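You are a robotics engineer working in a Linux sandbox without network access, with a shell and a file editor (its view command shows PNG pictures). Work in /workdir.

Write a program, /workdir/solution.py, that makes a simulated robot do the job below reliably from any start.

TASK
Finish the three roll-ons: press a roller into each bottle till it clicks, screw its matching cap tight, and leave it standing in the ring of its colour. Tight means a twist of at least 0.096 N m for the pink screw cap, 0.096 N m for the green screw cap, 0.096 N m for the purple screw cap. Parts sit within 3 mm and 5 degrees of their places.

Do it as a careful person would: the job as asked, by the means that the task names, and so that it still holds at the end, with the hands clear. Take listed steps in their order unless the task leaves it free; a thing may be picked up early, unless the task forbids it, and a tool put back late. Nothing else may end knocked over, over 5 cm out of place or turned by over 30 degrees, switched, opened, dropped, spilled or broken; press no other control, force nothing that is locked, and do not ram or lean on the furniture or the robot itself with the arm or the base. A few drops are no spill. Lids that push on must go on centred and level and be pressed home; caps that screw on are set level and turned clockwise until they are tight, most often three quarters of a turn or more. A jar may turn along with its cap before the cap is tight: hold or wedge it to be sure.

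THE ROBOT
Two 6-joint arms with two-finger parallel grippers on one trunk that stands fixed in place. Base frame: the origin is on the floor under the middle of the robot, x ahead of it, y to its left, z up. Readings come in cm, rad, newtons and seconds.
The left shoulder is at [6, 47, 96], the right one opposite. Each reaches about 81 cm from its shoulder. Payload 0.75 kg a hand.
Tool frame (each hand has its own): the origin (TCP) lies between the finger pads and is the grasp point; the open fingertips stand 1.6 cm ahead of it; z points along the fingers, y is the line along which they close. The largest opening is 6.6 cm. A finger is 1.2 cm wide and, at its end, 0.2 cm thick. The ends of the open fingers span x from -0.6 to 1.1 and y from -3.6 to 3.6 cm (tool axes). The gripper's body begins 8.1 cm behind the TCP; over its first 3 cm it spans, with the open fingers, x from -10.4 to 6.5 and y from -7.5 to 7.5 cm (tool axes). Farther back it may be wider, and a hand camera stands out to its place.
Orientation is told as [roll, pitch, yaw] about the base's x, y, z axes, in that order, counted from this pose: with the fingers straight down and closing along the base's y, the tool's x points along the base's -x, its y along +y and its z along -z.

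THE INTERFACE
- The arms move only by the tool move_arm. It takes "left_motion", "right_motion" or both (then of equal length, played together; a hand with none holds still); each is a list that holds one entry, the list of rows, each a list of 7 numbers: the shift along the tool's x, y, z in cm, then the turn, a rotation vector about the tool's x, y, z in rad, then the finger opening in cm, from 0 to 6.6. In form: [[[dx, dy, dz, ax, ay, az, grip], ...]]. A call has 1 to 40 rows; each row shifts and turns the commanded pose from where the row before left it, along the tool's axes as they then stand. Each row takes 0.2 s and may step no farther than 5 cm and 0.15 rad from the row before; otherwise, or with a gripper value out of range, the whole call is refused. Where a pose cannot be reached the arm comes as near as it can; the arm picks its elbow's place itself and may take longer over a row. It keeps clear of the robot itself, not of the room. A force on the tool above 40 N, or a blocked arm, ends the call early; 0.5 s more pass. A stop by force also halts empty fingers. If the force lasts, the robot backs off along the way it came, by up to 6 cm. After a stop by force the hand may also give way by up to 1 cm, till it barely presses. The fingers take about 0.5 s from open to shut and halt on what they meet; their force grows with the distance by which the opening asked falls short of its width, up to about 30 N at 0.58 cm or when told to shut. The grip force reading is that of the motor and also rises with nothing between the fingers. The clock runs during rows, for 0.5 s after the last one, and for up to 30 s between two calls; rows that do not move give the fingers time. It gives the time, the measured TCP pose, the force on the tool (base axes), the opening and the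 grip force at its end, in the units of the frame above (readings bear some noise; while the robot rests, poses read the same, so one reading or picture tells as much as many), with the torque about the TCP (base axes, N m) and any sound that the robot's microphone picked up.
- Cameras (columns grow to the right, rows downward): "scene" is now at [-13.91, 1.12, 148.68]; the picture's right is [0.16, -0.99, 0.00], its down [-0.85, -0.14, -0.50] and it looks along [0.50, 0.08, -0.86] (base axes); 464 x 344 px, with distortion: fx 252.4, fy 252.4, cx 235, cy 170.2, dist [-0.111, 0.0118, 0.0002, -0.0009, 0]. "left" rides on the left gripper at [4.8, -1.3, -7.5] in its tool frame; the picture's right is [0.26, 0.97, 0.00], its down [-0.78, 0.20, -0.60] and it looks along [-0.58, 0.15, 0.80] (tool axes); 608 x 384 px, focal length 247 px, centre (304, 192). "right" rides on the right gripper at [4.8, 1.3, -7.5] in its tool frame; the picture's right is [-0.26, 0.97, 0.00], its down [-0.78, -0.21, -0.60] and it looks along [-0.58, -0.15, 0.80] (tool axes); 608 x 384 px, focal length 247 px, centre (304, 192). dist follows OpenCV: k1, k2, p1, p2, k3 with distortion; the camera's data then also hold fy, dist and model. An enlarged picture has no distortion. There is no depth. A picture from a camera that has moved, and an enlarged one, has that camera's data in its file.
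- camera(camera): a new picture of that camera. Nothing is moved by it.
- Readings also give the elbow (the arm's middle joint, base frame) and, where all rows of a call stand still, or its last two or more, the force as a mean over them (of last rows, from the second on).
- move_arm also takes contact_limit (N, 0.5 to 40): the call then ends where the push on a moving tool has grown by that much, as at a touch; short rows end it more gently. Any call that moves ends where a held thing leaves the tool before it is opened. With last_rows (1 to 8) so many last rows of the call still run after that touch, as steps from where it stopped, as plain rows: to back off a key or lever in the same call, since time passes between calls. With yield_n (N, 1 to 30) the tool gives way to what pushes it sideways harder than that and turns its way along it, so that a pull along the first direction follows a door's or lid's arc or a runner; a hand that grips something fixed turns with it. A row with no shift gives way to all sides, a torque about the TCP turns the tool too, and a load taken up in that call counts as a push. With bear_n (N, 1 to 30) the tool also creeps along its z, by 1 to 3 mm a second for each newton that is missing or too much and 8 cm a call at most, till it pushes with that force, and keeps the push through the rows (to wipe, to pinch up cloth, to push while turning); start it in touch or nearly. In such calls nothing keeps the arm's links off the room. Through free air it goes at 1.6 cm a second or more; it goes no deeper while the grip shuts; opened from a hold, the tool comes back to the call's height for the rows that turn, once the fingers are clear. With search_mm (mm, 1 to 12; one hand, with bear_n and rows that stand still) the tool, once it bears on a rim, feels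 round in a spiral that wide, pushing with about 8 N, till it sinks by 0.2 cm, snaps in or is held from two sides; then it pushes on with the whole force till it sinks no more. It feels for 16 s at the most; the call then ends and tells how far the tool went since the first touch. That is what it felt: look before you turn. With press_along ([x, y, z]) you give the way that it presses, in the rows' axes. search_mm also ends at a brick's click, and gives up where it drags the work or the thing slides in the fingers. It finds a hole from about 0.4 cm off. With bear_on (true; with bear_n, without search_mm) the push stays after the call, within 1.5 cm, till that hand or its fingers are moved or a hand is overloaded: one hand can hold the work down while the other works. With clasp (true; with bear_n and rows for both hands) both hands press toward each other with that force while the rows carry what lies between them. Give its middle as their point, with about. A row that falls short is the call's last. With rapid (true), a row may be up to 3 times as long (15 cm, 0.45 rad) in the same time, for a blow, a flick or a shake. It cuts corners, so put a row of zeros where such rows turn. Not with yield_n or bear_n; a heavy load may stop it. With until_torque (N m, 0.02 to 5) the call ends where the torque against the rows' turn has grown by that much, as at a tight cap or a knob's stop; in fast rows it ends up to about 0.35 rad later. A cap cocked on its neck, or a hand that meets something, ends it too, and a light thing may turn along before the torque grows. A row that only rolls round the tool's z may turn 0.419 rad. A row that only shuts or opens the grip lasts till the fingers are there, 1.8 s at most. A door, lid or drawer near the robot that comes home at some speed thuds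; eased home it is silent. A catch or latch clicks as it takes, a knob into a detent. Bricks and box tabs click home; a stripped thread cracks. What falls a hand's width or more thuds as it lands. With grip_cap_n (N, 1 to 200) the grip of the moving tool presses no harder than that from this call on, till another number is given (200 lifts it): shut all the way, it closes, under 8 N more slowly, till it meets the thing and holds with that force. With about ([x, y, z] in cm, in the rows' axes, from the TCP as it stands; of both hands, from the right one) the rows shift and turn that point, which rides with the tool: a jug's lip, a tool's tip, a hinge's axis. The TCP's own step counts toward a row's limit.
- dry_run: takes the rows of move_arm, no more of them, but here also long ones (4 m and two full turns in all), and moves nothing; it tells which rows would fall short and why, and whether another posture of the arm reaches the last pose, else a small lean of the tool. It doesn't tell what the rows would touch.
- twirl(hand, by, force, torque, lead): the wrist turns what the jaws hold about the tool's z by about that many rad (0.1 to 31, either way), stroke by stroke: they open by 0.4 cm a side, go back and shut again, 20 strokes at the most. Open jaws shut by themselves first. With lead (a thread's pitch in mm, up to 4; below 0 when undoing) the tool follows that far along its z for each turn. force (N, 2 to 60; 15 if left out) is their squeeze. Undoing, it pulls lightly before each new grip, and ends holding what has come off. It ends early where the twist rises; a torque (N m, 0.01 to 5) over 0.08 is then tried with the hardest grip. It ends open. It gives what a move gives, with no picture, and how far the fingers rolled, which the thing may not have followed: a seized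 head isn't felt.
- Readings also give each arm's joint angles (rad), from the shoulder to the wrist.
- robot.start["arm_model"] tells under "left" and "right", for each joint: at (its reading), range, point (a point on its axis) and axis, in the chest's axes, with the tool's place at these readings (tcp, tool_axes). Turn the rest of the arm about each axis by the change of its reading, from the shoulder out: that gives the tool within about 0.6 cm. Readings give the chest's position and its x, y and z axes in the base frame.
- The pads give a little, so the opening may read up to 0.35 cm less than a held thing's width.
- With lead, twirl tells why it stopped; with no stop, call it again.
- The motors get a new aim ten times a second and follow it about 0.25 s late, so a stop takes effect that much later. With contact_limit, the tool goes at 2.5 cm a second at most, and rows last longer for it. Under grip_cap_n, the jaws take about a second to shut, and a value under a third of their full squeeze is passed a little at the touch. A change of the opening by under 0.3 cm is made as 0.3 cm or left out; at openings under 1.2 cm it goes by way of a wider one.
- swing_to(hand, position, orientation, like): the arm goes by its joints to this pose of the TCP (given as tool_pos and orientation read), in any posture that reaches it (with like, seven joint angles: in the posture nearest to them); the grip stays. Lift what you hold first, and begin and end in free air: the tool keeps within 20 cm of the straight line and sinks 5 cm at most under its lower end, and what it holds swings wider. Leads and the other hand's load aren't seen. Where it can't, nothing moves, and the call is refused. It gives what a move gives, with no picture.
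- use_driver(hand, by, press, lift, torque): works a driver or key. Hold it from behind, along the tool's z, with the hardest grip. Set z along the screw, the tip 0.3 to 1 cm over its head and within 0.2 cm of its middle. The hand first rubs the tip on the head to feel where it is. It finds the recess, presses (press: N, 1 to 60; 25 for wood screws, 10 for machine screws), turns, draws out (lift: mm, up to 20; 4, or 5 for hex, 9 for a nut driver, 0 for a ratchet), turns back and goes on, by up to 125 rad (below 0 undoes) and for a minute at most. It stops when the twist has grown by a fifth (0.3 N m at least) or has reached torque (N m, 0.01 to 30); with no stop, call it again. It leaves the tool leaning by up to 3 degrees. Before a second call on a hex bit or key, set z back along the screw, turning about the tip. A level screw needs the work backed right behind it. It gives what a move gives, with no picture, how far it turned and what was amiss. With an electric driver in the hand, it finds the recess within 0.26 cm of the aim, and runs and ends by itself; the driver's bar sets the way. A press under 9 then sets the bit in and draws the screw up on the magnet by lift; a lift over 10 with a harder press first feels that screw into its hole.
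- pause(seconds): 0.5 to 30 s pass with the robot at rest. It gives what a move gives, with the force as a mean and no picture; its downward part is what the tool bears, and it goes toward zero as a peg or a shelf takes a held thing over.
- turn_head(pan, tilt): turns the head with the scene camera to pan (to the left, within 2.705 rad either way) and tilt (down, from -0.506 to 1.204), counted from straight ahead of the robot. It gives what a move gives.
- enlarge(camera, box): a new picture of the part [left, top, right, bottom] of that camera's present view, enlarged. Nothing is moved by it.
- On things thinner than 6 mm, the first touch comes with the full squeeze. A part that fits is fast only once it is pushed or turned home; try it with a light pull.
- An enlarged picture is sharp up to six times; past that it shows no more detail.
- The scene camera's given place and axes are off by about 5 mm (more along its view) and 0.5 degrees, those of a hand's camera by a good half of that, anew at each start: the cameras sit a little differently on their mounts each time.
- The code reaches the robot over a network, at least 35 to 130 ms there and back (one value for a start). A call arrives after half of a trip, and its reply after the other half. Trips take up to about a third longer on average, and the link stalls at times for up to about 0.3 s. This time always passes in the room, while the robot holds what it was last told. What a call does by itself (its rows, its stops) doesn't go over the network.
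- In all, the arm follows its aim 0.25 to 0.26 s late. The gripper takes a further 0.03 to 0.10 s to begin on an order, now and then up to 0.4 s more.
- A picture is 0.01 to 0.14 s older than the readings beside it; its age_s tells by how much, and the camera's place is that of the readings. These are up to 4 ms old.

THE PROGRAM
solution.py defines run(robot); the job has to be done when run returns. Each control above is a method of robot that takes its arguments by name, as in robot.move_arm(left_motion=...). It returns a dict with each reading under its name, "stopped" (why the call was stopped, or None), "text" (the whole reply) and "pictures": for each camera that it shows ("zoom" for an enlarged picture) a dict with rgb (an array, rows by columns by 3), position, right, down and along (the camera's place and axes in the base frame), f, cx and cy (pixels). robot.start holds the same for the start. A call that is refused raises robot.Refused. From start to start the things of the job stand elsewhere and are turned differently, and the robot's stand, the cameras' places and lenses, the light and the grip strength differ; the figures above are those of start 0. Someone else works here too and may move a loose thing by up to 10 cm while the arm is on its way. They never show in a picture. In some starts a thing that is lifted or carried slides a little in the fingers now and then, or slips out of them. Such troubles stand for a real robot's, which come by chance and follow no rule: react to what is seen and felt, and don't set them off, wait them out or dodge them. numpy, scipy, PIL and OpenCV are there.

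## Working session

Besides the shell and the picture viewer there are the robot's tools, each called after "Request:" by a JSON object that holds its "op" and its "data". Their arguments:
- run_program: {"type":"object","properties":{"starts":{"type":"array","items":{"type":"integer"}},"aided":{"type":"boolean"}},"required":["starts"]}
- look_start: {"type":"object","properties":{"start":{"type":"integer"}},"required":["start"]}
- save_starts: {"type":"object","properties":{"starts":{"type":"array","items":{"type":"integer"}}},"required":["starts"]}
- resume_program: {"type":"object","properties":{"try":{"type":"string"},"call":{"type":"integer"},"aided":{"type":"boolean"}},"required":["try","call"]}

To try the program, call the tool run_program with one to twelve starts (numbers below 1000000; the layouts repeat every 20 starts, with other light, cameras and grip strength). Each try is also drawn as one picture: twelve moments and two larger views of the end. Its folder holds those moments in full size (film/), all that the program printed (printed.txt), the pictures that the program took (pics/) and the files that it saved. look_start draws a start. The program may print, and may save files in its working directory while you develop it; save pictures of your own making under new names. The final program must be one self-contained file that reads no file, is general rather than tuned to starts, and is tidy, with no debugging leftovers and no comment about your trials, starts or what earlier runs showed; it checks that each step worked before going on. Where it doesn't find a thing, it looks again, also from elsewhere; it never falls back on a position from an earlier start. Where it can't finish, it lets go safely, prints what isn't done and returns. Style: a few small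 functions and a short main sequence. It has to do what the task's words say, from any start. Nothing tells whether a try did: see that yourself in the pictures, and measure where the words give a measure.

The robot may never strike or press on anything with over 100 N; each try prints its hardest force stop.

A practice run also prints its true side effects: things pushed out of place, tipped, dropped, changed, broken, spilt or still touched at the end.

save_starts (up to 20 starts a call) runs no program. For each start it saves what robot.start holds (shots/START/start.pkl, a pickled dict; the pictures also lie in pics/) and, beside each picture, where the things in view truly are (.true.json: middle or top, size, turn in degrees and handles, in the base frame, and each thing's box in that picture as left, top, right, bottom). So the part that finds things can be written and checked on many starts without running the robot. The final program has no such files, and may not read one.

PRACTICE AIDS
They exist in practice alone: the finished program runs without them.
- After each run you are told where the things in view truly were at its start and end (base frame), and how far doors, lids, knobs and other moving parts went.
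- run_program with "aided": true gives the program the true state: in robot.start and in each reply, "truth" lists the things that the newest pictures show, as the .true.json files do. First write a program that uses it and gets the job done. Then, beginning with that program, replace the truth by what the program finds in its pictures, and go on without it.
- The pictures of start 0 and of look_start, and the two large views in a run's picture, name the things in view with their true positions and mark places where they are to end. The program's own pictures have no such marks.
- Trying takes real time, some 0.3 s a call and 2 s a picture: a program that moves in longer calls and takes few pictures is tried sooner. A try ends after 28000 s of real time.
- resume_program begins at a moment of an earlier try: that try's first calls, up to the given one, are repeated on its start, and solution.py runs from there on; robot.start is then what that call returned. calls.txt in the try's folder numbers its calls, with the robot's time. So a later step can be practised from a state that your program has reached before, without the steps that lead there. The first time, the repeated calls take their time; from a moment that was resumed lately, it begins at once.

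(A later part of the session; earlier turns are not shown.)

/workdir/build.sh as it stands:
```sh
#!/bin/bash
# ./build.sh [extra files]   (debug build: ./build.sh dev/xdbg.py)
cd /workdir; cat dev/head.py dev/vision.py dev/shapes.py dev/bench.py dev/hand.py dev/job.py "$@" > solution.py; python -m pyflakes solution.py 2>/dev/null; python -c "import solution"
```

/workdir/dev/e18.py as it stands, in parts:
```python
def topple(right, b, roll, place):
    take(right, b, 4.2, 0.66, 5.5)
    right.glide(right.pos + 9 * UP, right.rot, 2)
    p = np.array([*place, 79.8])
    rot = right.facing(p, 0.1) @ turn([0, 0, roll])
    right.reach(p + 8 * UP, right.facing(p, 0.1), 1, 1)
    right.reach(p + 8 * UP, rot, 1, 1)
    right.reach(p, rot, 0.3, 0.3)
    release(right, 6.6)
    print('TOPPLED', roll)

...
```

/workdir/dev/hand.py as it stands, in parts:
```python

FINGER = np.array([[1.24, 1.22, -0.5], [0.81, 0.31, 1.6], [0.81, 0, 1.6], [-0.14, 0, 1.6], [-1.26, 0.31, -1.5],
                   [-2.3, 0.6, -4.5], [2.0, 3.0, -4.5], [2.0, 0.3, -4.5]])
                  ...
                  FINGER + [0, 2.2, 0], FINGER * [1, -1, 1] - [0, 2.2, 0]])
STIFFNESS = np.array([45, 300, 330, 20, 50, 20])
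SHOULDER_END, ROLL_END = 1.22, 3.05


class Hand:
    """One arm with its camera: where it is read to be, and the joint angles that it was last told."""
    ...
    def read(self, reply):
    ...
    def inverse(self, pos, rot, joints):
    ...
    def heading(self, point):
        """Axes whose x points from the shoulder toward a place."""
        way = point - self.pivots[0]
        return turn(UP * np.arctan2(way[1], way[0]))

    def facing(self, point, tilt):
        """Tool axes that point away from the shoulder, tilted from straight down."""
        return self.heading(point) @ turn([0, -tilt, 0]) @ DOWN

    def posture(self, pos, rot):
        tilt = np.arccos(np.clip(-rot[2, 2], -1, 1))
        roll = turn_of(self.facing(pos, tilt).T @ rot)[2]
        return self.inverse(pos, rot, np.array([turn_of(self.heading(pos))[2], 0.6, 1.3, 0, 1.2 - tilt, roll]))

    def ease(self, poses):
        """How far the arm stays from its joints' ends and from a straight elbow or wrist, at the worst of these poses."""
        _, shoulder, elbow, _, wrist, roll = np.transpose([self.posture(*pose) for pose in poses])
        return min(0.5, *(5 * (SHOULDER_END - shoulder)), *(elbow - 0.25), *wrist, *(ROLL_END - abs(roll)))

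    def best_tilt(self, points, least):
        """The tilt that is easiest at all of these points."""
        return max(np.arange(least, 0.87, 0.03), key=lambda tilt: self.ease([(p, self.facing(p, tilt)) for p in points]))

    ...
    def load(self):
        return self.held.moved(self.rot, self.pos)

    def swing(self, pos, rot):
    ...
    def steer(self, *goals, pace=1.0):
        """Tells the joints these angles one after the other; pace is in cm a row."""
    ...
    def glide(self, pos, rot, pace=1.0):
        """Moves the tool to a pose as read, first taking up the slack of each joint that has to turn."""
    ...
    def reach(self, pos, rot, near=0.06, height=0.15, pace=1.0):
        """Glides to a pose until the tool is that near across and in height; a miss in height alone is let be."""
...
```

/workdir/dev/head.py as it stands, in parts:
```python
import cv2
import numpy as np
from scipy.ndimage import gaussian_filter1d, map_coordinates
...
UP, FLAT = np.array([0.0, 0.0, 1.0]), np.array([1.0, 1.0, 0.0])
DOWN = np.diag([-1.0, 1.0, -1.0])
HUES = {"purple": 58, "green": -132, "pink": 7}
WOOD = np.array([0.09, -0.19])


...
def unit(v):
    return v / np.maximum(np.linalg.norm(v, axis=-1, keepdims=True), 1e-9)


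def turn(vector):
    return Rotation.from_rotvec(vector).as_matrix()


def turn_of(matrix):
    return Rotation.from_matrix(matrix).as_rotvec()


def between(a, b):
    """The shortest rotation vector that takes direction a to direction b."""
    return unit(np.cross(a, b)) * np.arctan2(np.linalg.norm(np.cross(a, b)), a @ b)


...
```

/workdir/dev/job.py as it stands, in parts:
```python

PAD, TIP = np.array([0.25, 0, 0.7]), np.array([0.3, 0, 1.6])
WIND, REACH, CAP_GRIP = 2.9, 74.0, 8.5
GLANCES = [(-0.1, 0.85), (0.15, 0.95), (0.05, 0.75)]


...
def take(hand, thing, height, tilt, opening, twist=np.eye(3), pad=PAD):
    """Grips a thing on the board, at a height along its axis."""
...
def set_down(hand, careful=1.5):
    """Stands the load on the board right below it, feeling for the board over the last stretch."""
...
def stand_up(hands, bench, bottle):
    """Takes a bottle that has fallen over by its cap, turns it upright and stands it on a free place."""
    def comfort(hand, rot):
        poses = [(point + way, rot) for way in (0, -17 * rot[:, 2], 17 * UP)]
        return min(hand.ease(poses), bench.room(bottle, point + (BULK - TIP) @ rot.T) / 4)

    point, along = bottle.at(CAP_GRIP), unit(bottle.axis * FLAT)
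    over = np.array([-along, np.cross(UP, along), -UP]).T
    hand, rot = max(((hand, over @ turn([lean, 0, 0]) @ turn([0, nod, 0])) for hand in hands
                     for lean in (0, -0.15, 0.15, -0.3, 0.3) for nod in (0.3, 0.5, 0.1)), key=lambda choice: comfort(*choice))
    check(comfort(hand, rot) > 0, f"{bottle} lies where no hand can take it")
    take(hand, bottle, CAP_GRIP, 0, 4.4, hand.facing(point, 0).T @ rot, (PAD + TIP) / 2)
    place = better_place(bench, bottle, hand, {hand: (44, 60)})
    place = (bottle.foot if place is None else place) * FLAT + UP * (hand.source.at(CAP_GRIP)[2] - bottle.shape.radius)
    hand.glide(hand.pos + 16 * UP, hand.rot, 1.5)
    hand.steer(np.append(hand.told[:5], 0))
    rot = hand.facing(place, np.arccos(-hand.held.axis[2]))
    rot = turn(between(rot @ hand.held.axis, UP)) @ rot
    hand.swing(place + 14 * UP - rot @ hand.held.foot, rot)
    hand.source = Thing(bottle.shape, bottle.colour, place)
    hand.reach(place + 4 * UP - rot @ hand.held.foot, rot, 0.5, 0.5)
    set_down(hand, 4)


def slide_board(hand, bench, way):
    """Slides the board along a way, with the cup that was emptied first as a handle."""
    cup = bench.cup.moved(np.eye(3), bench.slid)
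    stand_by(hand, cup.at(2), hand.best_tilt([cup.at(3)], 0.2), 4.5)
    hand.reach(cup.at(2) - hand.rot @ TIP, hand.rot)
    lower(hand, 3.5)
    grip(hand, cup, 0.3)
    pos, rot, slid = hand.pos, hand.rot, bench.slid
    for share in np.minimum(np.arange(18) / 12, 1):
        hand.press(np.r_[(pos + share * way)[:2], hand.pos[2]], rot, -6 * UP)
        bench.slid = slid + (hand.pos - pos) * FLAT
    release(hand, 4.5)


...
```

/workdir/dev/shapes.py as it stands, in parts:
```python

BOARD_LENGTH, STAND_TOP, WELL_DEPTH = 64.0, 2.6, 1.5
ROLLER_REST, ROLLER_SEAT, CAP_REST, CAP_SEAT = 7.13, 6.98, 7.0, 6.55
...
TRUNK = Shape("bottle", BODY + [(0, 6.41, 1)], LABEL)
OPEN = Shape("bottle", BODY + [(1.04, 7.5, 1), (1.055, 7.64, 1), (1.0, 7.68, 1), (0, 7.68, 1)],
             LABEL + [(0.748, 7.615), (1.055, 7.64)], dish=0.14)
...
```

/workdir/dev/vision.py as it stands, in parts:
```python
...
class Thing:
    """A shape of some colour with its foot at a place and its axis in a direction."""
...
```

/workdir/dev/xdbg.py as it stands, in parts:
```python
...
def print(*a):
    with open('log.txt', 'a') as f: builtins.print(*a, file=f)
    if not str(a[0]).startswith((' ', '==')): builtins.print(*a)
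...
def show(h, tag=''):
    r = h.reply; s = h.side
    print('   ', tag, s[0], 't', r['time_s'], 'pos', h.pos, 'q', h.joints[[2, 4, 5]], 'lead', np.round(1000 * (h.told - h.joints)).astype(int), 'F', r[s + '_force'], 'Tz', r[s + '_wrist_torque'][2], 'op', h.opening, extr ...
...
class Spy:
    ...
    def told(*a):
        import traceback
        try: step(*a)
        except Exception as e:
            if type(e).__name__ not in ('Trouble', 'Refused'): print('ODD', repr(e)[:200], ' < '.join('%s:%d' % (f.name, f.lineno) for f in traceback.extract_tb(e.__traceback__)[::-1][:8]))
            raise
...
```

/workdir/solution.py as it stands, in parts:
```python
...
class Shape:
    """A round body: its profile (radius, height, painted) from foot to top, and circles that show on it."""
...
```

View /workdir/runs/060_start60/film.png

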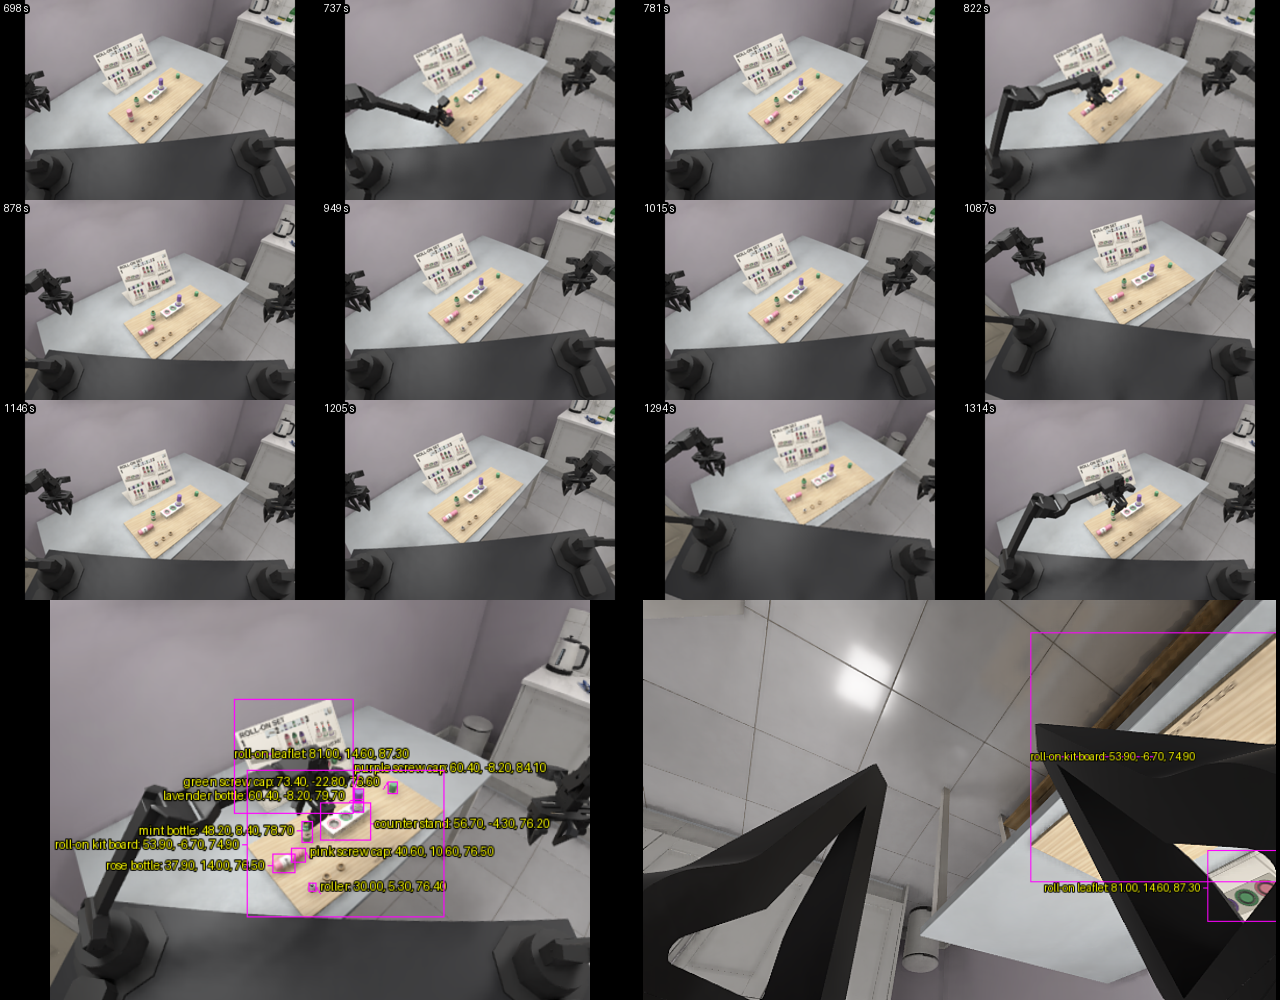

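```bash
cd /workdir && sed -n '592,598p' runs/060_start60/calls.txt | tr '\n' ';'; cat > dev/e17.py <<'EOF'

def run(robot):
    robot = Spy(robot)
    hands = left, right = Hand(robot, "left"), Hand(robot, "right")
    left.mate, right.mate = right, left
    h = left; h.grip = 0; show(h); print(h.joints)
    p0, r0 = h.pos + 2.5 * UP, h.rot
    def t(name, pos, rot):
        try:
            h.swing(pos, rot); print('ok', name, h.pos, h.joints); h.swing(p0, r0); return True
        except Exception as e:
            print('no', name, e, h.posture(pos, rot)); return False
    for r in (44, 50, 56, 60):
        p = h.pivots[0] * FLAT + unit((p0 - h.pivots[0]) * FLAT) * r
        for z in (97.3,):
            for tilt in (0.8, 1.07, 1.27, 1.47):
                t((r, z, tilt), p + z * UP, h.facing(p, tilt))
EOF
./build.sh dev/xdbg.py dev/e17.py
```

```text
592 810.5 s move_arm;593 812.0 s move_arm;594 813.4 s move_arm;595 816.5 s move_arm;596 817.7 s move_arm;597 820.9 s move_arm;598 822.3 s move_arm;
```

Request:
{"op": "resume_program", "data": {"try": "060_start60", "call": 596, "aided": true}}

```text
start 60: the program ran to its end; ended at 837 s after 20 calls; force stops 0; side effects: bottle pink is still touched; picture: runs/061_start60/film.png
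truly, at the start (base frame, cm): counter stand middle [56.5, -4.4, 76.2], turned -47.0 degrees; rose bottle middle [40.4, 16.8, 78.7], turned -47.0 degrees; mint bottle middle [48.2, 8.3, 78.7], turned -47.0 degrees; lavender bottle middle [39.5, 8.2, 78.7], turned -47.0 degrees; roller middle [30.0, 5.2, 76.4], turned -47.0 degrees; pink screw cap middle [64.0, -28.1, 76.6], turned -47.0 degrees; roller middle [33.7, 1.1, 76.4], turned -47.0 degrees; green screw cap middle [73.4, -22.8, 76.6], turned -47.0 degrees; roller middle [37.5, -2.9, 76.4], turned -47.0 degrees; purple screw cap middle [64.0, -19.2, 76.6], turned -47.0 degrees
truly, at the end (base frame, cm): counter stand middle [56.7, -4.3, 76.2], turned -46.0 degrees; rose bottle middle [42.4, 7.0, 94.3], turned -150.0 degrees; mint bottle middle [48.2, 8.4, 78.7], turned -47.0 degrees; lavender bottle middle [60.4, -8.2, 79.7], turned -80.0 degrees; roller middle [30.0, 5.3, 76.4], turned -47.0 degrees; pink screw cap middle [45.0, 3.6, 94.0], turned -135.0 degrees; green screw cap middle [73.4, -22.8, 76.6], turned -47.0 degrees; purple screw cap middle [60.4, -8.2, 84.1], turned 138.0 degrees; roll-on kit board middle [53.9, -6.7, 74.9], turned -47.0 degrees; roll-on leaflet middle [81.0, 14.6, 87.3], turned -48.0 degrees
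[ 0.89  0.69  0.93 -0.14  1.61  0.01]
ok (44, 97.3, 0.8) [35.35 14.35 95.6 ] [ 0.84 -0.04  2.17 -0.    0.26 -0.  ]
no (44, 97.3, 1.07) it found no way there; nothing moved [ 0.84 -0.08  2.35  3.14  0.21 -3.14]
no (44, 97.3, 1.27) it found no way there; nothing moved [ 0.84 -0.01  2.45 -0.   -0.57 -0.  ]
no (44, 97.3, 1.47) it found no way there; nothing moved [ 0.84  0.1   2.51 -0.   -0.94 -0.  ]
ok (50, 97.3, 0.8) [39.32  9.9  95.11] [ 0.84  0.15  1.95 -0.01  0.3   0.01]
no (50, 97.3, 1.07) it found no way there; nothing moved [ 0.84  0.1   2.14  3.14  0.16 -3.14]
no (50, 97.3, 1.27) it found no way there; nothing moved [ 0.84  0.14  2.23 -0.   -0.5  -0.  ]
no (50, 97.3, 1.47) it found no way there; nothing moved [ 0.84  0.24  2.29 -0.   -0.85 -0.  ]
ok (56, 97.3, 0.8) [43.37  5.42 94.5 ] [ 0.84  0.33  1.69  0.01  0.38 -0.02]
no (56, 97.3, 1.07) it found no way there; nothing moved [ 0.84  0.26  1.9   3.14  0.08 -3.14]
no (56, 97.3, 1.27) it found no way there; nothing moved [ 0.84  0.29  2.   -0.   -0.42 -0.  ]
no (56, 97.3, 1.47) it found no way there; nothing moved [ 0.84  0.37  2.05 -0.   -0.75 -0.  ]
ok (60, 97.3, 0.8) [45.99  2.51 94.12] [ 0.84  0.46  1.5  -0.01  0.44  0.  ]
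no (60, 97.3, 1.07) it found no way there; nothing moved [ 0.84  0.37  1.72  3.15  0.02 -3.15]
no (60, 97.3, 1.27) it found no way there; nothing moved [ 0.84  0.4   1.83 -0.   -0.35 -0.  ]
no (60, 97.3, 1.47) it found no way there; nothing moved [ 0.84  0.46  1.88 -0.   -0.67 -0.  ]
```

```bash
cd /workdir && python - <<'EOF'
s=open('dev/job.py').read()
old=s[s.index("    hand.glide(hand.pos + 16 * UP, hand.rot, 1.5)"):s.index("def slide_board")]
new='''    hand.glide(hand.pos + 16 * UP, hand.rot, 1.5)
    hand.steer(np.append(hand.told[:5], 0))
    upright = hand.facing(place, np.arccos(-hand.held.axis[2]))
    upright = turn(between(upright @ hand.held.axis, UP)) @ upright
    for rot in (hand.facing(place, 0.7), upright):
        hand.swing(place + 14 * UP - upright @ hand.held.foot, rot)
    hand.source = Thing(bottle.shape, bottle.colour, place)
    hand.reach(place + 4 * UP - upright @ hand.held.foot, upright, 0.5, 0.5)
    set_down(hand, 4)


'''
s=s.replace(old,new).replace("for nod in (0.3, 0.5, 0.1))","for nod in (0.3, 0.4, 0.1))").replace("{hand: (44, 60)}","{hand: (46, 58)}")
open('dev/job.py','w').write(s)
s=open('dev/hand.py').read()
s=s.replace("0.6, 1.3, 0, 1.2 - tilt, roll","0.6, 1.3, 0, 1.1 - tilt, roll"); open('dev/hand.py','w').write(s)
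s=open('dev/e18.py').read()
s=s.replace("take(right, b, 4.2, 0.66, 5.5)","take(right, b, 4.2, 0.3, 5.5)").replace("rot = right.facing(p, 0.1) @","rot = right.facing(p, -0.25) @").replace("right.reach(p + 8 * UP, right.facing(p, 0.1), 1, 1)","right.reach(p + 8 * UP, right.facing(p, -0.25), 1, 1)")
s=s.replace("""    rot = right.facing(p, -0.25) @ turn([0, 0, roll])
    right.reach(p + 8 * UP, right.facing(p, -0.25), 1, 1)
    right.reach(p + 8 * UP, rot, 1, 1)
""","""    rot = right.facing(p, 0) @ turn([0, 0, roll])
    right.reach(p + 8 * UP, right.facing(p, 0), 1, 1)
    right.reach(p + 8 * UP, rot, 1, 1)
    rot = rot @ turn([0, 0.15, 0])
""")
open('dev/e18.py','w').write(s)
EOF
cat > tmp/q15.py <<'EOF'
import os; os.environ['OMP_NUM_THREADS']='1'
for f in 'head vision shapes bench hand job dbg'.split(): exec(open(f'dev/{f}.py').read())
class R: start=pickle.load(open('shots/0/start.pkl','rb'))
hands=left,right=[Hand(R,s) for s in ('left','right')]
for h in hands:
  for z in (77,85,97):
    print(h.side,z)
    for r in range(42,76,4):
        p=h.pivots[0]*FLAT+unit(np.array([32,50*(-1 if h is left else 1),0.]))*r+UP*z
        print(r,' '.join('%5.2f%s'%(q[4],'F' if abs(q[3])>1 else ' ') for q in (h.posture(p,h.facing(p,t)) for t in (0,.2,.4,.55,.66,.75,.86,1.12,1.17,1.27,1.5))))
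EOF
python tmp/q15.py | head -31; ./build.sh dev/xdbg.py dev/e18.py
```

```text
left 77
42  0.78   0.48  -0.17F  0.08F  0.27F  0.43F  0.62F -1.10  -1.19  -1.36  -1.71 
46  0.88   0.57   0.26  -0.01F  0.17F  0.33F  0.52F -0.97  -1.06  -1.22  -1.56 
50  0.99   0.67   0.35   0.10F  0.08F  0.23F  0.42F -0.86  -0.94  -1.10  -1.43 
54  1.11   0.78   0.45   0.20F -0.02F  0.13F  0.32F -0.74  -0.82  -0.98  -1.30 
58  1.29   0.91   0.56   0.31F  0.12F  0.03F  0.21F -0.63  -0.71  -0.86  -1.18 
62  1.56   1.09   0.69  -0.43F  0.24F  0.08F  0.10F -0.51  -0.59  -0.74  -1.05 
66  1.57   1.26   0.88  -0.57F  0.37F  0.21F -0.03F -0.39  -0.47  -0.61  -0.92 
70  1.61   1.30   1.16  -0.81F  0.55F  0.37F  0.17F -0.25  -0.33  -0.47  -0.77 
74  1.64   1.34   1.26   0.98   0.93F  0.72F  0.39F -0.08  -0.16  -0.31  -0.60 
left 85
42  0.99   0.71   0.42   0.18  -0.00F  0.15F  0.34F -0.83  -0.92  -1.11  -1.52 
46  1.07   0.78   0.48   0.24  -0.07F  0.08F  0.27F -0.74  -0.83  -1.00  -1.39 
50  1.17   0.86   0.55   0.31  -0.13F  0.01F  0.20F -0.65  -0.73  -0.90  -1.28 
54  1.29   0.96   0.64   0.39  -0.21F  0.06F  0.12F -0.56  -0.64  -0.80  -1.16 
58  1.47   1.08   0.73   0.48  -0.30F  0.15F  0.03F -0.46  -0.55  -0.71  -1.05 
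62  1.71   1.26   0.86   0.59  -0.40F  0.25F  0.06F -0.37  -0.45  -0.60  -0.94 
66  1.73   1.42   1.05   0.73  -0.52F  0.36F  0.17F -0.26  -0.34  -0.49  -0.82 
70  1.75   1.45   1.32   0.97  -0.70F  0.51F  0.31F -0.13  -0.21  -0.37  -0.69 
74  1.78   1.48   1.36   1.21  -0.92F  0.83F  0.51F  0.02  -0.06  -0.22  -0.54 
left 97
42  1.34   1.08   0.81   0.60   0.44   0.30   0.13  -0.31  -0.40  -0.59  -1.04 
46  1.41   1.13   0.85   0.63   0.46   0.32   0.15  -0.29  -0.38  -0.56  -0.98 
50  1.50   1.20   0.90   0.67   0.50   0.36   0.18  -0.25  -0.34  -0.51  -0.91 
54  1.64   1.29   0.97   0.73   0.55   0.41   0.23  -0.20  -0.29  -0.46  -0.84 
58  1.96   1.43   1.06   0.80   0.62   0.47  -0.29F -0.14  -0.23  -0.39  -0.77 
62  1.96   1.66   1.20   0.91   0.71   0.55  -0.37F -0.07  -0.15  -0.32  -0.68 
66  1.97   1.68   1.36   1.06   0.83   0.66  -0.46F  0.02  -0.07  -0.23  -0.59 
70  1.99   1.70   1.37   1.28   1.07   0.83   0.60F -0.12F  0.04  -0.13  -0.48 
74  1.71   1.71   1.39   1.26   1.11   1.13   0.90F -0.27F -0.18F  0.00  -0.35 
right 77
```

Request:
{"op": "resume_program", "data": {"try": "053_start60", "call": 503, "aided": true}}

```text
start 60: the program ran to its end; ended at 1454 s after 500 calls; force stops 0; side effects: none; picture: runs/062_start60/film.png
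truly, at the start (base frame, cm): counter stand middle [56.5, -4.4, 76.2], turned -47.0 degrees; rose bottle middle [40.4, 16.8, 78.7], turned -47.0 degrees; mint bottle middle [48.2, 8.3, 78.7], turned -47.0 degrees; lavender bottle middle [39.5, 8.2, 78.7], turned -47.0 degrees; roller middle [30.0, 5.2, 76.4], turned -47.0 degrees; pink screw cap middle [64.0, -28.1, 76.6], turned -47.0 degrees; roller middle [33.7, 1.1, 76.4], turned -47.0 degrees; green screw cap middle [73.4, -22.8, 76.6], turned -47.0 degrees; roller middle [37.5, -2.9, 76.4], turned -47.0 degrees; purple screw cap middle [64.0, -19.2, 76.6], turned -47.0 degrees
truly, at the end (base frame, cm): counter stand middle [56.5, -4.4, 76.2], turned -47.0 degrees; rose bottle middle [52.8, -0.4, 79.7], turned -61.0 degrees; mint bottle middle [47.7, 8.0, 78.7], turned -47.0 degrees; lavender bottle middle [60.2, -8.4, 79.7], turned -81.0 degrees; roller middle [29.5, 4.7, 76.4], turned -52.0 degrees; pink screw cap middle [52.8, -0.4, 84.1], turned 178.0 degrees; green screw cap middle [73.3, -22.9, 76.6], turned -47.0 degrees; purple screw cap middle [60.2, -8.4, 84.1], turned 138.0 degrees
TOPPLED 0
STANDS [33.18  5.5  74.57]
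TOPPLED 1.2
STANDS [34.64  3.55 74.56]
TOPPLED -1.2
STANDS [34.69  9.88 74.54]
TOPPLED 2.3
Trouble the fingers missed the pink bottle
STANDS [34.78  3.18 74.6 ]
TOPPLED -2.4
STANDS [39.46 12.79 74.57]
TOPPLED 0.5
STANDS [36.59 14.03 74.62]
None
```

```bash
cd /workdir && diff old/ctx7/dev_before_standup/hand.py dev/hand.py; python - <<'EOF'
import pickle, numpy as np
s=pickle.load(open('shots/0/start.pkl','rb'))
for side in ('left','right'): print(side, np.round(s['arm_model'][side]['axis'],2).tolist(), s['arm_model'][side]['range'], s['arm_model'][side]['at'])
EOF
grep -n "==\|Trouble\|TOPP\|STANDS\|grip \|lower \|true\|opening" runs/062_start60/log.txt | cut -c1-170 | sed -n '1,70p'
```

```text
4a5,6
> BULK = np.vstack([np.mgrid[-10.4:6.5:7j, -7.5:7.5:7j, -8.1:-8.1:1j].reshape(3, -1).T,
>                   FINGER + [0, 2.2, 0], FINGER * [1, -1, 1] - [0, 2.2, 0]])
6c8
< SHOULDER_END = 1.22
---
> SHOULDER_END, ROLL_END = 1.22, 3.05
67c69
<     def facing(self, point, tilt, roll=0.0):
---
>     def facing(self, point, tilt):
69c71
<         return self.heading(point) @ turn([0, -tilt, 0]) @ DOWN @ turn([0, 0, roll])
---
>         return self.heading(point) @ turn([0, -tilt, 0]) @ DOWN
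74c76
<         return self.inverse(pos, rot, np.array([turn_of(self.heading(pos))[2], 0.6, 1.3, 0, 1.2 - tilt, roll]))
---
>         return self.inverse(pos, rot, np.array([turn_of(self.heading(pos))[2], 0.6, 1.3, 0, 1.1 - tilt, roll]))
77,79c79,81
<         """How far the arm stays from the shoulder's end and from a straight elbow or wrist, at the worst of these poses."""
<         joints = np.array([self.posture(*pose) for pose in poses])
<         return min(0.5, *(5 * (SHOULDER_END - joints[:, 1])), *(joints[:, 2] - 0.25), *joints[:, 4])
---
>         """How far the arm stays from its joints' ends and from a straight elbow or wrist, at the worst of these poses."""
>         _, shoulder, elbow, _, wrist, roll = np.transpose([self.posture(*pose) for pose in poses])
>         return min(0.5, *(5 * (SHOULDER_END - shoulder)), *(elbow - 0.25), *wrist, *(ROLL_END - abs(roll)))
92,95c94,99
<         before, self.told = self.joints, self.posture(pos, rot)
<         pos, rot, _ = self.forward(self.told)
<         self.note(self.robot.swing_to(hand=self.side, position=pos.tolist(), like=np.insert(self.told, 2, 0).tolist(),
<                                       orientation=Rotation.from_matrix(rot @ DOWN).as_euler("xyz").tolist()))
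---
>         before, goal = self.joints, self.posture(pos, rot)
>         pos, rot, _ = self.forward(goal)
>         reply = self.robot.swing_to(hand=self.side, position=pos.tolist(), like=np.insert(goal, 2, 0).tolist(),
>                                     orientation=Rotation.from_matrix(rot @ DOWN).as_euler("xyz").tolist())
>         self.told = goal
>         self.note(reply)
left [[0.0, 0.0, -1.0], [0.78, 0.62, 0.0], [0.0, 0.0, 0.0], [0.78, 0.62, 0.0], [-0.62, 0.78, 0.13], [0.78, 0.62, -0.0], [0.01, -0.01, 1.0]] [[-3.05433, 3.05433], [-1.81514, 1.22173], [0.0, 0.0], [0.03491, 3.10669], [-3.05433, 3.05433], [-1.8326, 2.19911], [-3.05433, 3.05433]] [0.89884, 0.26424, 0.0, 1.44164, 0.00035, 1.44793, 0.8971]
right [[0.0, 0.0, 1.0], [0.67, 0.74, 0.0], [0.0, 0.0, 0.0], [0.67, 0.74, 0.0], [0.74, -0.67, -0.1], [0.67, 0.74, -0.0], [-0.03, 0.02, -1.0]] [[-3.05433, 3.05433], [-1.81514, 1.22173], [0.0, 0.0], [0.03491, 3.10669], [-3.05433, 3.05433], [-1.8326, 2.19911], [-3.05433, 3.05433]] [-0.73653, 0.04224, 0.0, 1.62543, -0.00105, 1.50971, -0.73566]
6:    grip l t 725.1 pos [36.99 11.35 79.71] q [1.83 0.51 0.1 ] lead [ -1  -5 -11   7  -4  -9] F [-1.7, 1.6, 2.2] Tz -0.02 op 3.11 
8:TOPPLED 0
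10:        true rose bottle [37.1, 1.7, 76.5] yaw -136.0 tilt 90
11:        true pink screw cap [40.1, -1.4, 76.5] yaw 44.0 tilt 90
12:== stand_up call 35 cpu 7 the pink bottle
17:    grip r t 772.8 pos [40.36 -2.28 77.01] q [1.19 0.95 1.38] lead [10 10 -2 -5  7 -2] F [2.0, -1.3, 11.7] Tz 0.0 op 2.74 
18:    lower r t 802.2 pos [33.36  4.49 83.71] q [ 1.91 -0.76 -0.01] lead [ 1  2  5  0 18  2] F [1.3, 0.5, 8.9] Tz 0.01 op 2.74 
22:        true counter stand [56.3, -4.4, 76.2] yaw -46.0 tilt 0
23:        true rose bottle [33.6, 5.1, 78.7] yaw -101.0 tilt 0
24:        true mint bottle [47.7, 8.1, 78.7] yaw -47.0 tilt 0
25:        true lavender bottle [60.1, -8.4, 79.7] yaw -80.0 tilt 0
26:        true pink screw cap [33.6, 5.1, 83.1] yaw 137.0 tilt 0
27:        true purple screw cap [60.1, -8.4, 84.1] yaw 139.0 tilt 0
28:STANDS [33.18  5.5  74.57]
33:    grip l t 838.8 pos [33.38  4.26 79.81] q [1.67 0.58 0.09] lead [  3 -43  -5  -1  -1   2] F [1.2, -1.3, -0.8] Tz -0.05 op 3.07 
35:TOPPLED 1.2
37:        true rose bottle [38.1, 6.0, 76.5] yaw 156.0 tilt 90
38:        true pink screw cap [36.4, 2.0, 76.5] yaw 157.0 tilt 90
39:== stand_up call 111 cpu 18 the pink bottle
44:    grip r t 887.8 pos [36.21  0.84 77.43] q [1.45 0.58 2.62] lead [  2 -44  -8  -5  -1   9] F [0.9, -0.5, 0.3] Tz -0.06 op 2.81 
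45:    lower r t 921.4 pos [34.69  2.44 83.86] q [ 1.93 -0.54  0.  ] lead [ 0  5  6 -2  8 -7] F [0.7, 1.9, 8.6] Tz 0.06 op 2.77 
49:        true rose bottle [35.1, 3.2, 78.7] yaw 39.0 tilt 0
50:        true pink screw cap [35.1, 3.2, 83.1] yaw -82.0 tilt 0
51:STANDS [34.64  3.55 74.56]
56:    grip l t 955.4 pos [34.65  2.58 79.53] q [1.54 0.67 0.08] lead [  0 -39   5   2  -5   0] F [2.8, -4.2, -0.5] Tz 0.01 op 3.11 
58:TOPPLED -1.2
60:        true rose bottle [34.1, 8.5, 76.5] yaw 111.0 tilt 90
61:        true pink screw cap [38.2, 10.0, 76.5] yaw -69.0 tilt 90
62:== stand_up call 185 cpu 28 the pink bottle
67:    grip l t 997.5 pos [38.82 10.   77.28] q [1.37 1.05 1.11] lead [ 2 -6  3 -2 -4  1] F [-0.3, 0.3, 3.1] Tz -0.03 op 2.74 
68:    lower l t 1023.6 pos [32.15  8.58 84.23] q [ 2.37 -1.25 -0.  ] lead [ 2  0 -8  2 -1 -1] F [-1.6, 3.7, 7.4] Tz -0.06 op 2.74 
72:        true rose bottle [35.1, 9.5, 78.7] yaw 53.0 tilt 0
73:        true pink screw cap [35.1, 9.5, 83.1] yaw -68.0 tilt 0
74:STANDS [34.69  9.88 74.54]
79:    grip l t 1050.0 pos [34.77  8.8  79.73] q [1.81 0.51 0.09] lead [  3  -4 -13  -9   0  13] F [-2.4, 4.3, 0.9] Tz 0.02 op 3.11 
81:TOPPLED 2.3
83:        true rose bottle [35.8, 7.6, 76.5] yaw -87.0 tilt 90
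84:        true pink screw cap [31.4, 7.4, 76.5] yaw 93.0 tilt 90
85:== stand_up call 243 cpu 39 the pink bottle
98:    openings [('l', 6.59), ('r', 0.0)]
99:Trouble the fingers missed the pink bottle
100:== clear_hands call 263 cpu 42
103:        true rose bottle [36.0, 10.5, 76.5] yaw -92.0 tilt 90
104:        true pink screw cap [31.7, 10.7, 76.5] yaw -92.0 tilt 90
105:== stand_up call 272 cpu 45 the pink bottle
110:    grip r t 1136.9 pos [31.04  9.94 77.32] q [ 1.06  0.78 -1.67] lead [ 1 -9  3  1 -4 -3] F [-1.5, -6.0, 3.0] Tz 0.05 op 2.85 
111:    lower r t 1167.3 pos [34.88  2.06 83.67] q [ 1.97 -0.78 -0.01] lead [ 1  9  1  3  8 -3] F [0.9, 0.9, 7.5] Tz -0.07 op 2.81 
115:        true rose bottle [35.5, 2.7, 78.7] yaw -154.0 tilt 0
116:        true pink screw cap [35.5, 2.7, 83.1] yaw 85.0 tilt 0
117:STANDS [34.78  3.18 74.6 ]
122:    grip l t 1198.2 pos [35.23  2.05 79.69] q [1.52 0.67 0.07] lead [ -2  -4 -13   0  -1   1] F [-3.1, 2.8, 3.2] Tz 0.04 op 3.11 
124:TOPPLED -2.4
126:        true rose bottle [38.8, 13.7, 76.5] yaw -4.0 tilt 90
127:        true pink screw cap [39.1, 18.0, 76.5] yaw 175.0 tilt 90
128:== stand_up call 340 cpu 55 the pink bottle
133:    grip l t 1247.6 pos [38.92 18.53 76.83] q [1.89 0.6  1.68] lead [  0  -3 -11   0   5   0] F [-2.7, 2.7, 2.7] Tz -0.01 op 2.81 
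134:    lower l t 1272.2 pos [37.49 10.94 84.17] q [ 2.32 -0.97 -0.  ] lead [-4  3 -7 -8  8 -1] F [-3.2, 4.1, 8.1] Tz 0.0 op 2.77 
138:        true rose bottle [39.9, 12.3, 78.7] yaw -157.0 tilt 0
139:        true pink screw cap [39.9, 12.3, 83.1] yaw 82.0 tilt 0
140:STANDS [39.46 12.79 74.57]
145:    grip l t 1303.7 pos [39.56 11.66 79.69] q [1.77 0.54 0.09] lead [ -2 -35  -4  -3   1   1] F [1.7, -2.2, 0.1] Tz -0.03 op 3.11 
147:TOPPLED 0.5
149:        true rose bottle [36.7, 8.1, 76.5] yaw 20.0 tilt 90
150:        true pink screw cap [38.2, 4.1, 76.5] yaw -160.0 tilt 90
151:== stand_up call 407 cpu 65 the pink bottle
156:    grip l t 1349.9 pos [38.44  2.67 77.49] q [ 0.95  1.29 -0.14] lead [  1 -10 -10  -3   2  -2] F [-6.1, 8.6, 0.8] Tz -0.03 op 2.81 
157:    lower l t 1375.7 pos [33.87 12.78 84.13] q [ 2.43 -1.52  0.  ] lead [-4  2 -5 -2  0  0] F [-1.8, 2.3, 8.0] Tz -0.06 op 2.81 
161:        true rose bottle [37.1, 13.6, 78.7] yaw -43.0 tilt 0
162:        true pink screw cap [37.1, 13.6, 83.1] yaw -164.0 tilt 0
163:STANDS [36.59 14.03 74.62]
```

```bash
cd /workdir && python - <<'EOF'
s=open('dev/hand.py').read()
old=s[s.index("    def posture(self, pos, rot):"):s.index("    def ease(self")]
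new='''    def posture(self, pos, rot):
        """The joint angles for a pose, with the elbow up and the forearm not turned over."""
        tilt = np.arccos(np.clip(-rot[2, 2], -1, 1))
        waist, roll = (turn_of(axes) @ self.hinges[0] for axes in (self.heading(pos), self.facing(pos, tilt).T @ rot))
        return self.inverse(pos, rot, np.array([waist, 0.6, 1.3, 0, 1.1 - tilt, roll]))

'''
s=s.replace(old,new); open('dev/hand.py','w').write(s)
EOF
python tmp/q15.py | grep -c F; python tmp/q15.py | sed -n '1,10p;31,40p'
cat > tmp/q16.py <<'EOF'
import os,sys; os.environ['OMP_NUM_THREADS']='1'
for f in 'head vision shapes bench hand job'.split(): exec(open(f'{sys.argv[1]}/{f}.py').read())
import pickle
class R: start=pickle.load(open('shots/0/start.pkl','rb'))
hands=left,right=[Hand(R,s) for s in ('left','right')]
P=lambda x,y,h: np.array([x,y,74.9+h])
out=[]
for ro in [(30,5.2),(33.7,1.1),(37.5,-2.9)]:
    for b in [(40.4,16.8),(48.2,8.3),(39.5,8.2)]: out.append(left.best_tilt([P(*ro,3),P(*b,10)],0.2))
for b in [(40.4,16.8),(48.2,8.3),(39.5,8.2)]:
    out+= [left.best_tilt([P(*b,5),P(38,10,5)],0.2),left.best_tilt([P(*b,11.6)],0.05)]
    for c in [(64,-28),(64,-19),(73.4,-22.8)]: out.append(right.best_tilt([P(*c,3),P(40,8.5,10)],0.4))
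print(np.round(out,2))
print(np.round(left.posture(P(40,9,20),left.facing(P(40,9,20),0)@turn(-2.9*UP)),2))
EOF
python tmp/q16.py dev; python tmp/q16.py old/ctx7/dev_before_standup
```

```text
0
left 77
42  0.78   0.48   0.17  -0.08  -0.27  -0.43  -0.62  -1.10  -1.19  -1.36  -1.71 
46  0.88   0.57   0.26   0.01  -0.17  -0.33  -0.52  -0.97  -1.06  -1.22  -1.56 
50  0.99   0.67   0.35   0.10  -0.08  -0.23  -0.42  -0.86  -0.94  -1.10  -1.43 
54  1.11   0.78   0.45   0.20   0.02  -0.13  -0.32  -0.74  -0.82  -0.98  -1.30 
58  1.29   0.91   0.56   0.31   0.12  -0.03  -0.21  -0.63  -0.71  -0.86  -1.18 
62  1.64   1.09   0.69   0.43   0.24   0.08  -0.10  -0.51  -0.59  -0.74  -1.05 
66  1.63   1.43   0.88   0.57   0.37   0.21   0.03  -0.39  -0.47  -0.61  -0.92 
70  1.63   1.43   1.21   0.81   0.55   0.37   0.17  -0.25  -0.33  -0.47  -0.77 
74  1.63   1.43   1.21   1.04   0.89   0.72   0.39  -0.08  -0.16  -0.31  -0.60 
right 77
42  0.78   0.48   0.17  -0.08  -0.27  -0.43  -0.62  -1.10  -1.19  -1.36  -1.71 
46  0.88   0.57   0.26   0.01  -0.17  -0.33  -0.52  -0.97  -1.06  -1.22  -1.56 
50  0.99   0.67   0.35   0.10  -0.08  -0.23  -0.42  -0.86  -0.94  -1.10  -1.43 
54  1.12   0.78   0.45   0.20   0.02  -0.13  -0.32  -0.74  -0.82  -0.98  -1.30 
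58  1.29   0.91   0.56   0.31   0.12  -0.03  -0.21  -0.63  -0.71  -0.86  -1.18 
62  1.64   1.09   0.69   0.43   0.24   0.08  -0.10  -0.51  -0.59  -0.74  -1.05 
66  1.63   1.43   0.88   0.57   0.37   0.21   0.03  -0.39  -0.47  -0.61  -0.92 
70  1.63   1.43   1.21   0.81   0.55   0.37   0.17  -0.25  -0.33  -0.48  -0.77 
74  1.63   1.43   1.21   1.04   0.89   0.72   0.39  -0.08  -0.16  -0.31  -0.60 
[0.2  0.2  0.2  0.2  0.2  0.2  0.2  0.2  0.2  0.2  0.05 0.4  0.4  0.76
 0.2  0.05 0.4  0.4  0.76 0.2  0.05 0.4  0.4  0.76]
[0.84 0.57 1.11 0.   1.46 2.9 ]
[0.2  0.2  0.2  0.2  0.2  0.2  0.2  0.2  0.2  0.2  0.05 0.4  0.4  0.76
 0.2  0.05 0.4  0.4  0.76 0.2  0.05 0.4  0.4  0.76]
[ 0.84  0.57  1.11  0.    1.46 -3.38]
```

```bash
cd /workdir && cat runs/05[123]_*/log.txt | grep survey | grep -o "\(TIG\|LOO\)[a-z][a-z]\[[^]]*\] [0-9.]*" | awk '{print $NF}' | sort -n | awk '{a[NR]=$1} END{print NR, a[1],a[2],a[3],a[int(NR*0.01)],a[int(NR*0.05)],a[int(NR/2)]}'; for f in runs/05[123]_*/log.txt; do grep survey $f | grep -o "^ *#[0-9]*\|\(TIG\|LOO\)[a-z][a-z]\[[^]]*\] 0\.[0-3][0-9]" | grep -B1 "TIG\|LOO" | tr '\n' ' ' | sed "s|^|$f |"; done; ./build.sh dev/xdbg.py
```

```text
505 0.35 0.45 0.46 0.49 0.51 0.56
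runs/053_start31/log.txt   #191 LOOgr[41.6  9.6] 0.35 
```

Request:
{"op": "run_program", "data": {"starts": [60], "aided": true}}

```text
start 60: the program ran to its end; ended at 1104 s after 790 calls; force stops 0; side effects: none; picture: runs/063_start60/film.png
truly, at the start (base frame, cm): counter stand middle [56.5, -4.4, 76.2], turned -47.0 degrees; rose bottle middle [40.4, 16.8, 78.7], turned -47.0 degrees; mint bottle middle [48.2, 8.3, 78.7], turned -47.0 degrees; lavender bottle middle [39.5, 8.2, 78.7], turned -47.0 degrees; roller middle [30.0, 5.2, 76.4], turned -47.0 degrees; pink screw cap middle [64.0, -28.1, 76.6], turned -47.0 degrees; roller middle [33.7, 1.1, 76.4], turned -47.0 degrees; green screw cap middle [73.4, -22.8, 76.6], turned -47.0 degrees; roller middle [37.5, -2.9, 76.4], turned -47.0 degrees; purple screw cap middle [64.0, -19.2, 76.6], turned -47.0 degrees
truly, at the end (base frame, cm): counter stand middle [56.8, -4.1, 76.2], turned -47.0 degrees; rose bottle middle [53.1, -0.2, 79.7], turned -78.0 degrees; mint bottle middle [56.8, -4.1, 79.7], turned -77.0 degrees; lavender bottle middle [60.5, -8.0, 79.7], turned -79.0 degrees; pink screw cap middle [53.1, -0.2, 84.1], turned 163.0 degrees; roller middle [53.1, -0.2, 84.2], turned -61.0 degrees; green screw cap middle [56.8, -4.1, 84.1], turned 150.0 degrees; roller middle [60.5, -8.0, 84.2], turned -69.0 degrees; purple screw cap middle [60.5, -8.0, 84.1], turned 147.0 degrees
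cpu 87 calls 790
```

```bash
cd /workdir && python - <<'EOF'
def sub(path, *pairs):
    s=open(path).read()
    for a,b in pairs:
        assert s.count(a)==1,(path,a,s.count(a)); s=s.replace(a,b)
    open(path,'w').write(s)
sub('dev/head.py',
('import cv2\n','''"""Finishes three roll-ons: roller pressed in, cap screwed tight, bottle stood in its ring.

Before every step the head's camera surveys the board. The hands' cameras then guide each grip and each fit, by matching
the outlines of round bodies to their pictures. Lengths are in cm and angles in rad, in the base frame unless said otherwise.
"""
import cv2
'''),
('''HUES = {"purple": 58, "green": -132, "pink": 7}
WOOD = np.array([0.09, -0.19])
''','''HUES = {"purple": 58, "green": -132, "pink": 7}  # degrees in the plane of log(red / green) and log(blue / green)
WOOD = np.array([0.09, -0.19])  # the board's colour in that plane
'''))
sub('dev/shapes.py',
('BOARD_LENGTH, STAND_TOP','# The parts. A roller or cap rests, and is seated, with its foot at these heights on a bottle.\nBOARD_LENGTH, STAND_TOP'),
('OPEN = Shape(','\n# The states of a bottle: open, roller set in, roller clicked, cap set on, cap tight.\nOPEN = Shape('))
sub('dev/hand.py',
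('FINGER = np.array','# The hand in the tool\'s axes: the corners of a finger, and points on the outside of the half-open gripper.\nFINGER = np.array'),
('STIFFNESS = np.array([45, 300, 330, 20, 50, 20])\nSHOULDER_END, ROLL_END = 1.22, 3.05\n','STIFFNESS = np.array([45, 300, 330, 20, 50, 20])  # N m per rad, from the waist to the wrist\nSHOULDER_END, ROLL_END = 1.22, 3.05\n'))
sub('dev/job.py',
('''PAD, TIP = np.array([0.25, 0, 0.7]), np.array([0.3, 0, 1.6])
WIND, REACH, CAP_GRIP = 2.9, 74.0, 8.5
GLANCES = [(-0.1, 0.85), (0.15, 0.95), (0.05, 0.75)]
''','''PAD, TIP = np.array([0.25, 0, 0.7]), np.array([0.3, 0, 1.6])  # points between the fingers, in the tool's axes
WIND = 2.9  # how far the wrist rolls either way
REACH = 74.0  # how far from the shoulder a cap can be taken
CAP_GRIP = 8.5  # the height at which a bottle is held by its cap
GLANCES = [(-0.1, 0.85), (0.15, 0.95), (0.05, 0.75)]  # pan and tilt of the head
'''))
EOF
./build.sh && wc -l solution.py && awk '{ if (length($0)>130) print FILENAME": "FNR": "length($0) }' solution.py; sed -n 1,20p solution.py; grep -n "print\|open(\|pickle\|truth" solution.py; cp -r dev old/ctx7/dev_tidy1; cp solution.py old/ctx7/solution_tidy1.py
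```

```text
1080 solution.py
solution.py: 167: 131
solution.py: 316: 132
solution.py: 555: 133
solution.py: 610: 132
"""Finishes three roll-ons: roller pressed in, cap screwed tight, bottle stood in its ring.

Before every step the head's camera surveys the board. The hands' cameras then guide each grip and each fit, by matching
the outlines of round bodies to their pictures. Lengths are in cm and angles in rad, in the base frame unless said otherwise.
"""
import cv2
import numpy as np
from scipy.ndimage import gaussian_filter1d, map_coordinates
from scipy.spatial.transform import Rotation

UP, FLAT = np.array([0.0, 0.0, 1.0]), np.array([1.0, 1.0, 0.0])
DOWN = np.diag([-1.0, 1.0, -1.0])
HUES = {"purple": 58, "green": -132, "pink": 7}  # degrees in the plane of log(red / green) and log(blue / green)
WOOD = np.array([0.09, -0.19])  # the board's colour in that plane


class Trouble(Exception):
    """A step did not go as it should."""


1048:        print("Trouble:", trouble)
1080:            print(f"Not done: the {colour} roll-on")
```

Request:
{"op": "run_program", "data": {"starts": [2000], "aided": false}}

```text
start 2000: the program ran to its end; ended at 1243 s after 854 calls; force stops 0; side effects: none; picture: runs/064_start2000/film.png
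truly, at the start (base frame, cm): counter stand middle [56.5, -4.4, 76.2], turned -47.0 degrees; rose bottle middle [40.4, 16.8, 78.7], turned -47.0 degrees; mint bottle middle [48.2, 8.3, 78.7], turned -47.0 degrees; lavender bottle middle [39.5, 8.2, 78.7], turned -47.0 degrees; roller middle [30.0, 5.2, 76.4], turned -47.0 degrees; pink screw cap middle [64.0, -28.1, 76.6], turned -47.0 degrees; roller middle [33.7, 1.1, 76.4], turned -47.0 degrees; green screw cap middle [73.4, -22.8, 76.6], turned -47.0 degrees; roller middle [37.5, -2.9, 76.4], turned -47.0 degrees; purple screw cap middle [64.0, -19.2, 76.6], turned -47.0 degrees; roll-on kit board middle [53.9, -6.8, 74.9], turned -47.0 degrees
truly, at the end (base frame, cm): counter stand middle [57.0, -4.1, 76.2], turned -48.0 degrees; rose bottle middle [53.4, 0.0, 79.7], turned -76.0 degrees; mint bottle middle [57.1, -4.1, 79.7], turned -75.0 degrees; lavender bottle middle [60.7, -8.0, 79.7], turned -79.0 degrees; pink screw cap middle [53.4, 0.0, 84.1], turned 165.0 degrees; roller middle [53.4, 0.0, 84.2], turned -57.0 degrees; green screw cap middle [57.1, -4.1, 84.1], turned 156.0 degrees; roller middle [60.7, -8.0, 84.2], turned -69.0 degrees; purple screw cap middle [60.7, -8.0, 84.1], turned 143.0 degrees
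Trouble: the purple cap is not seen where it was
```

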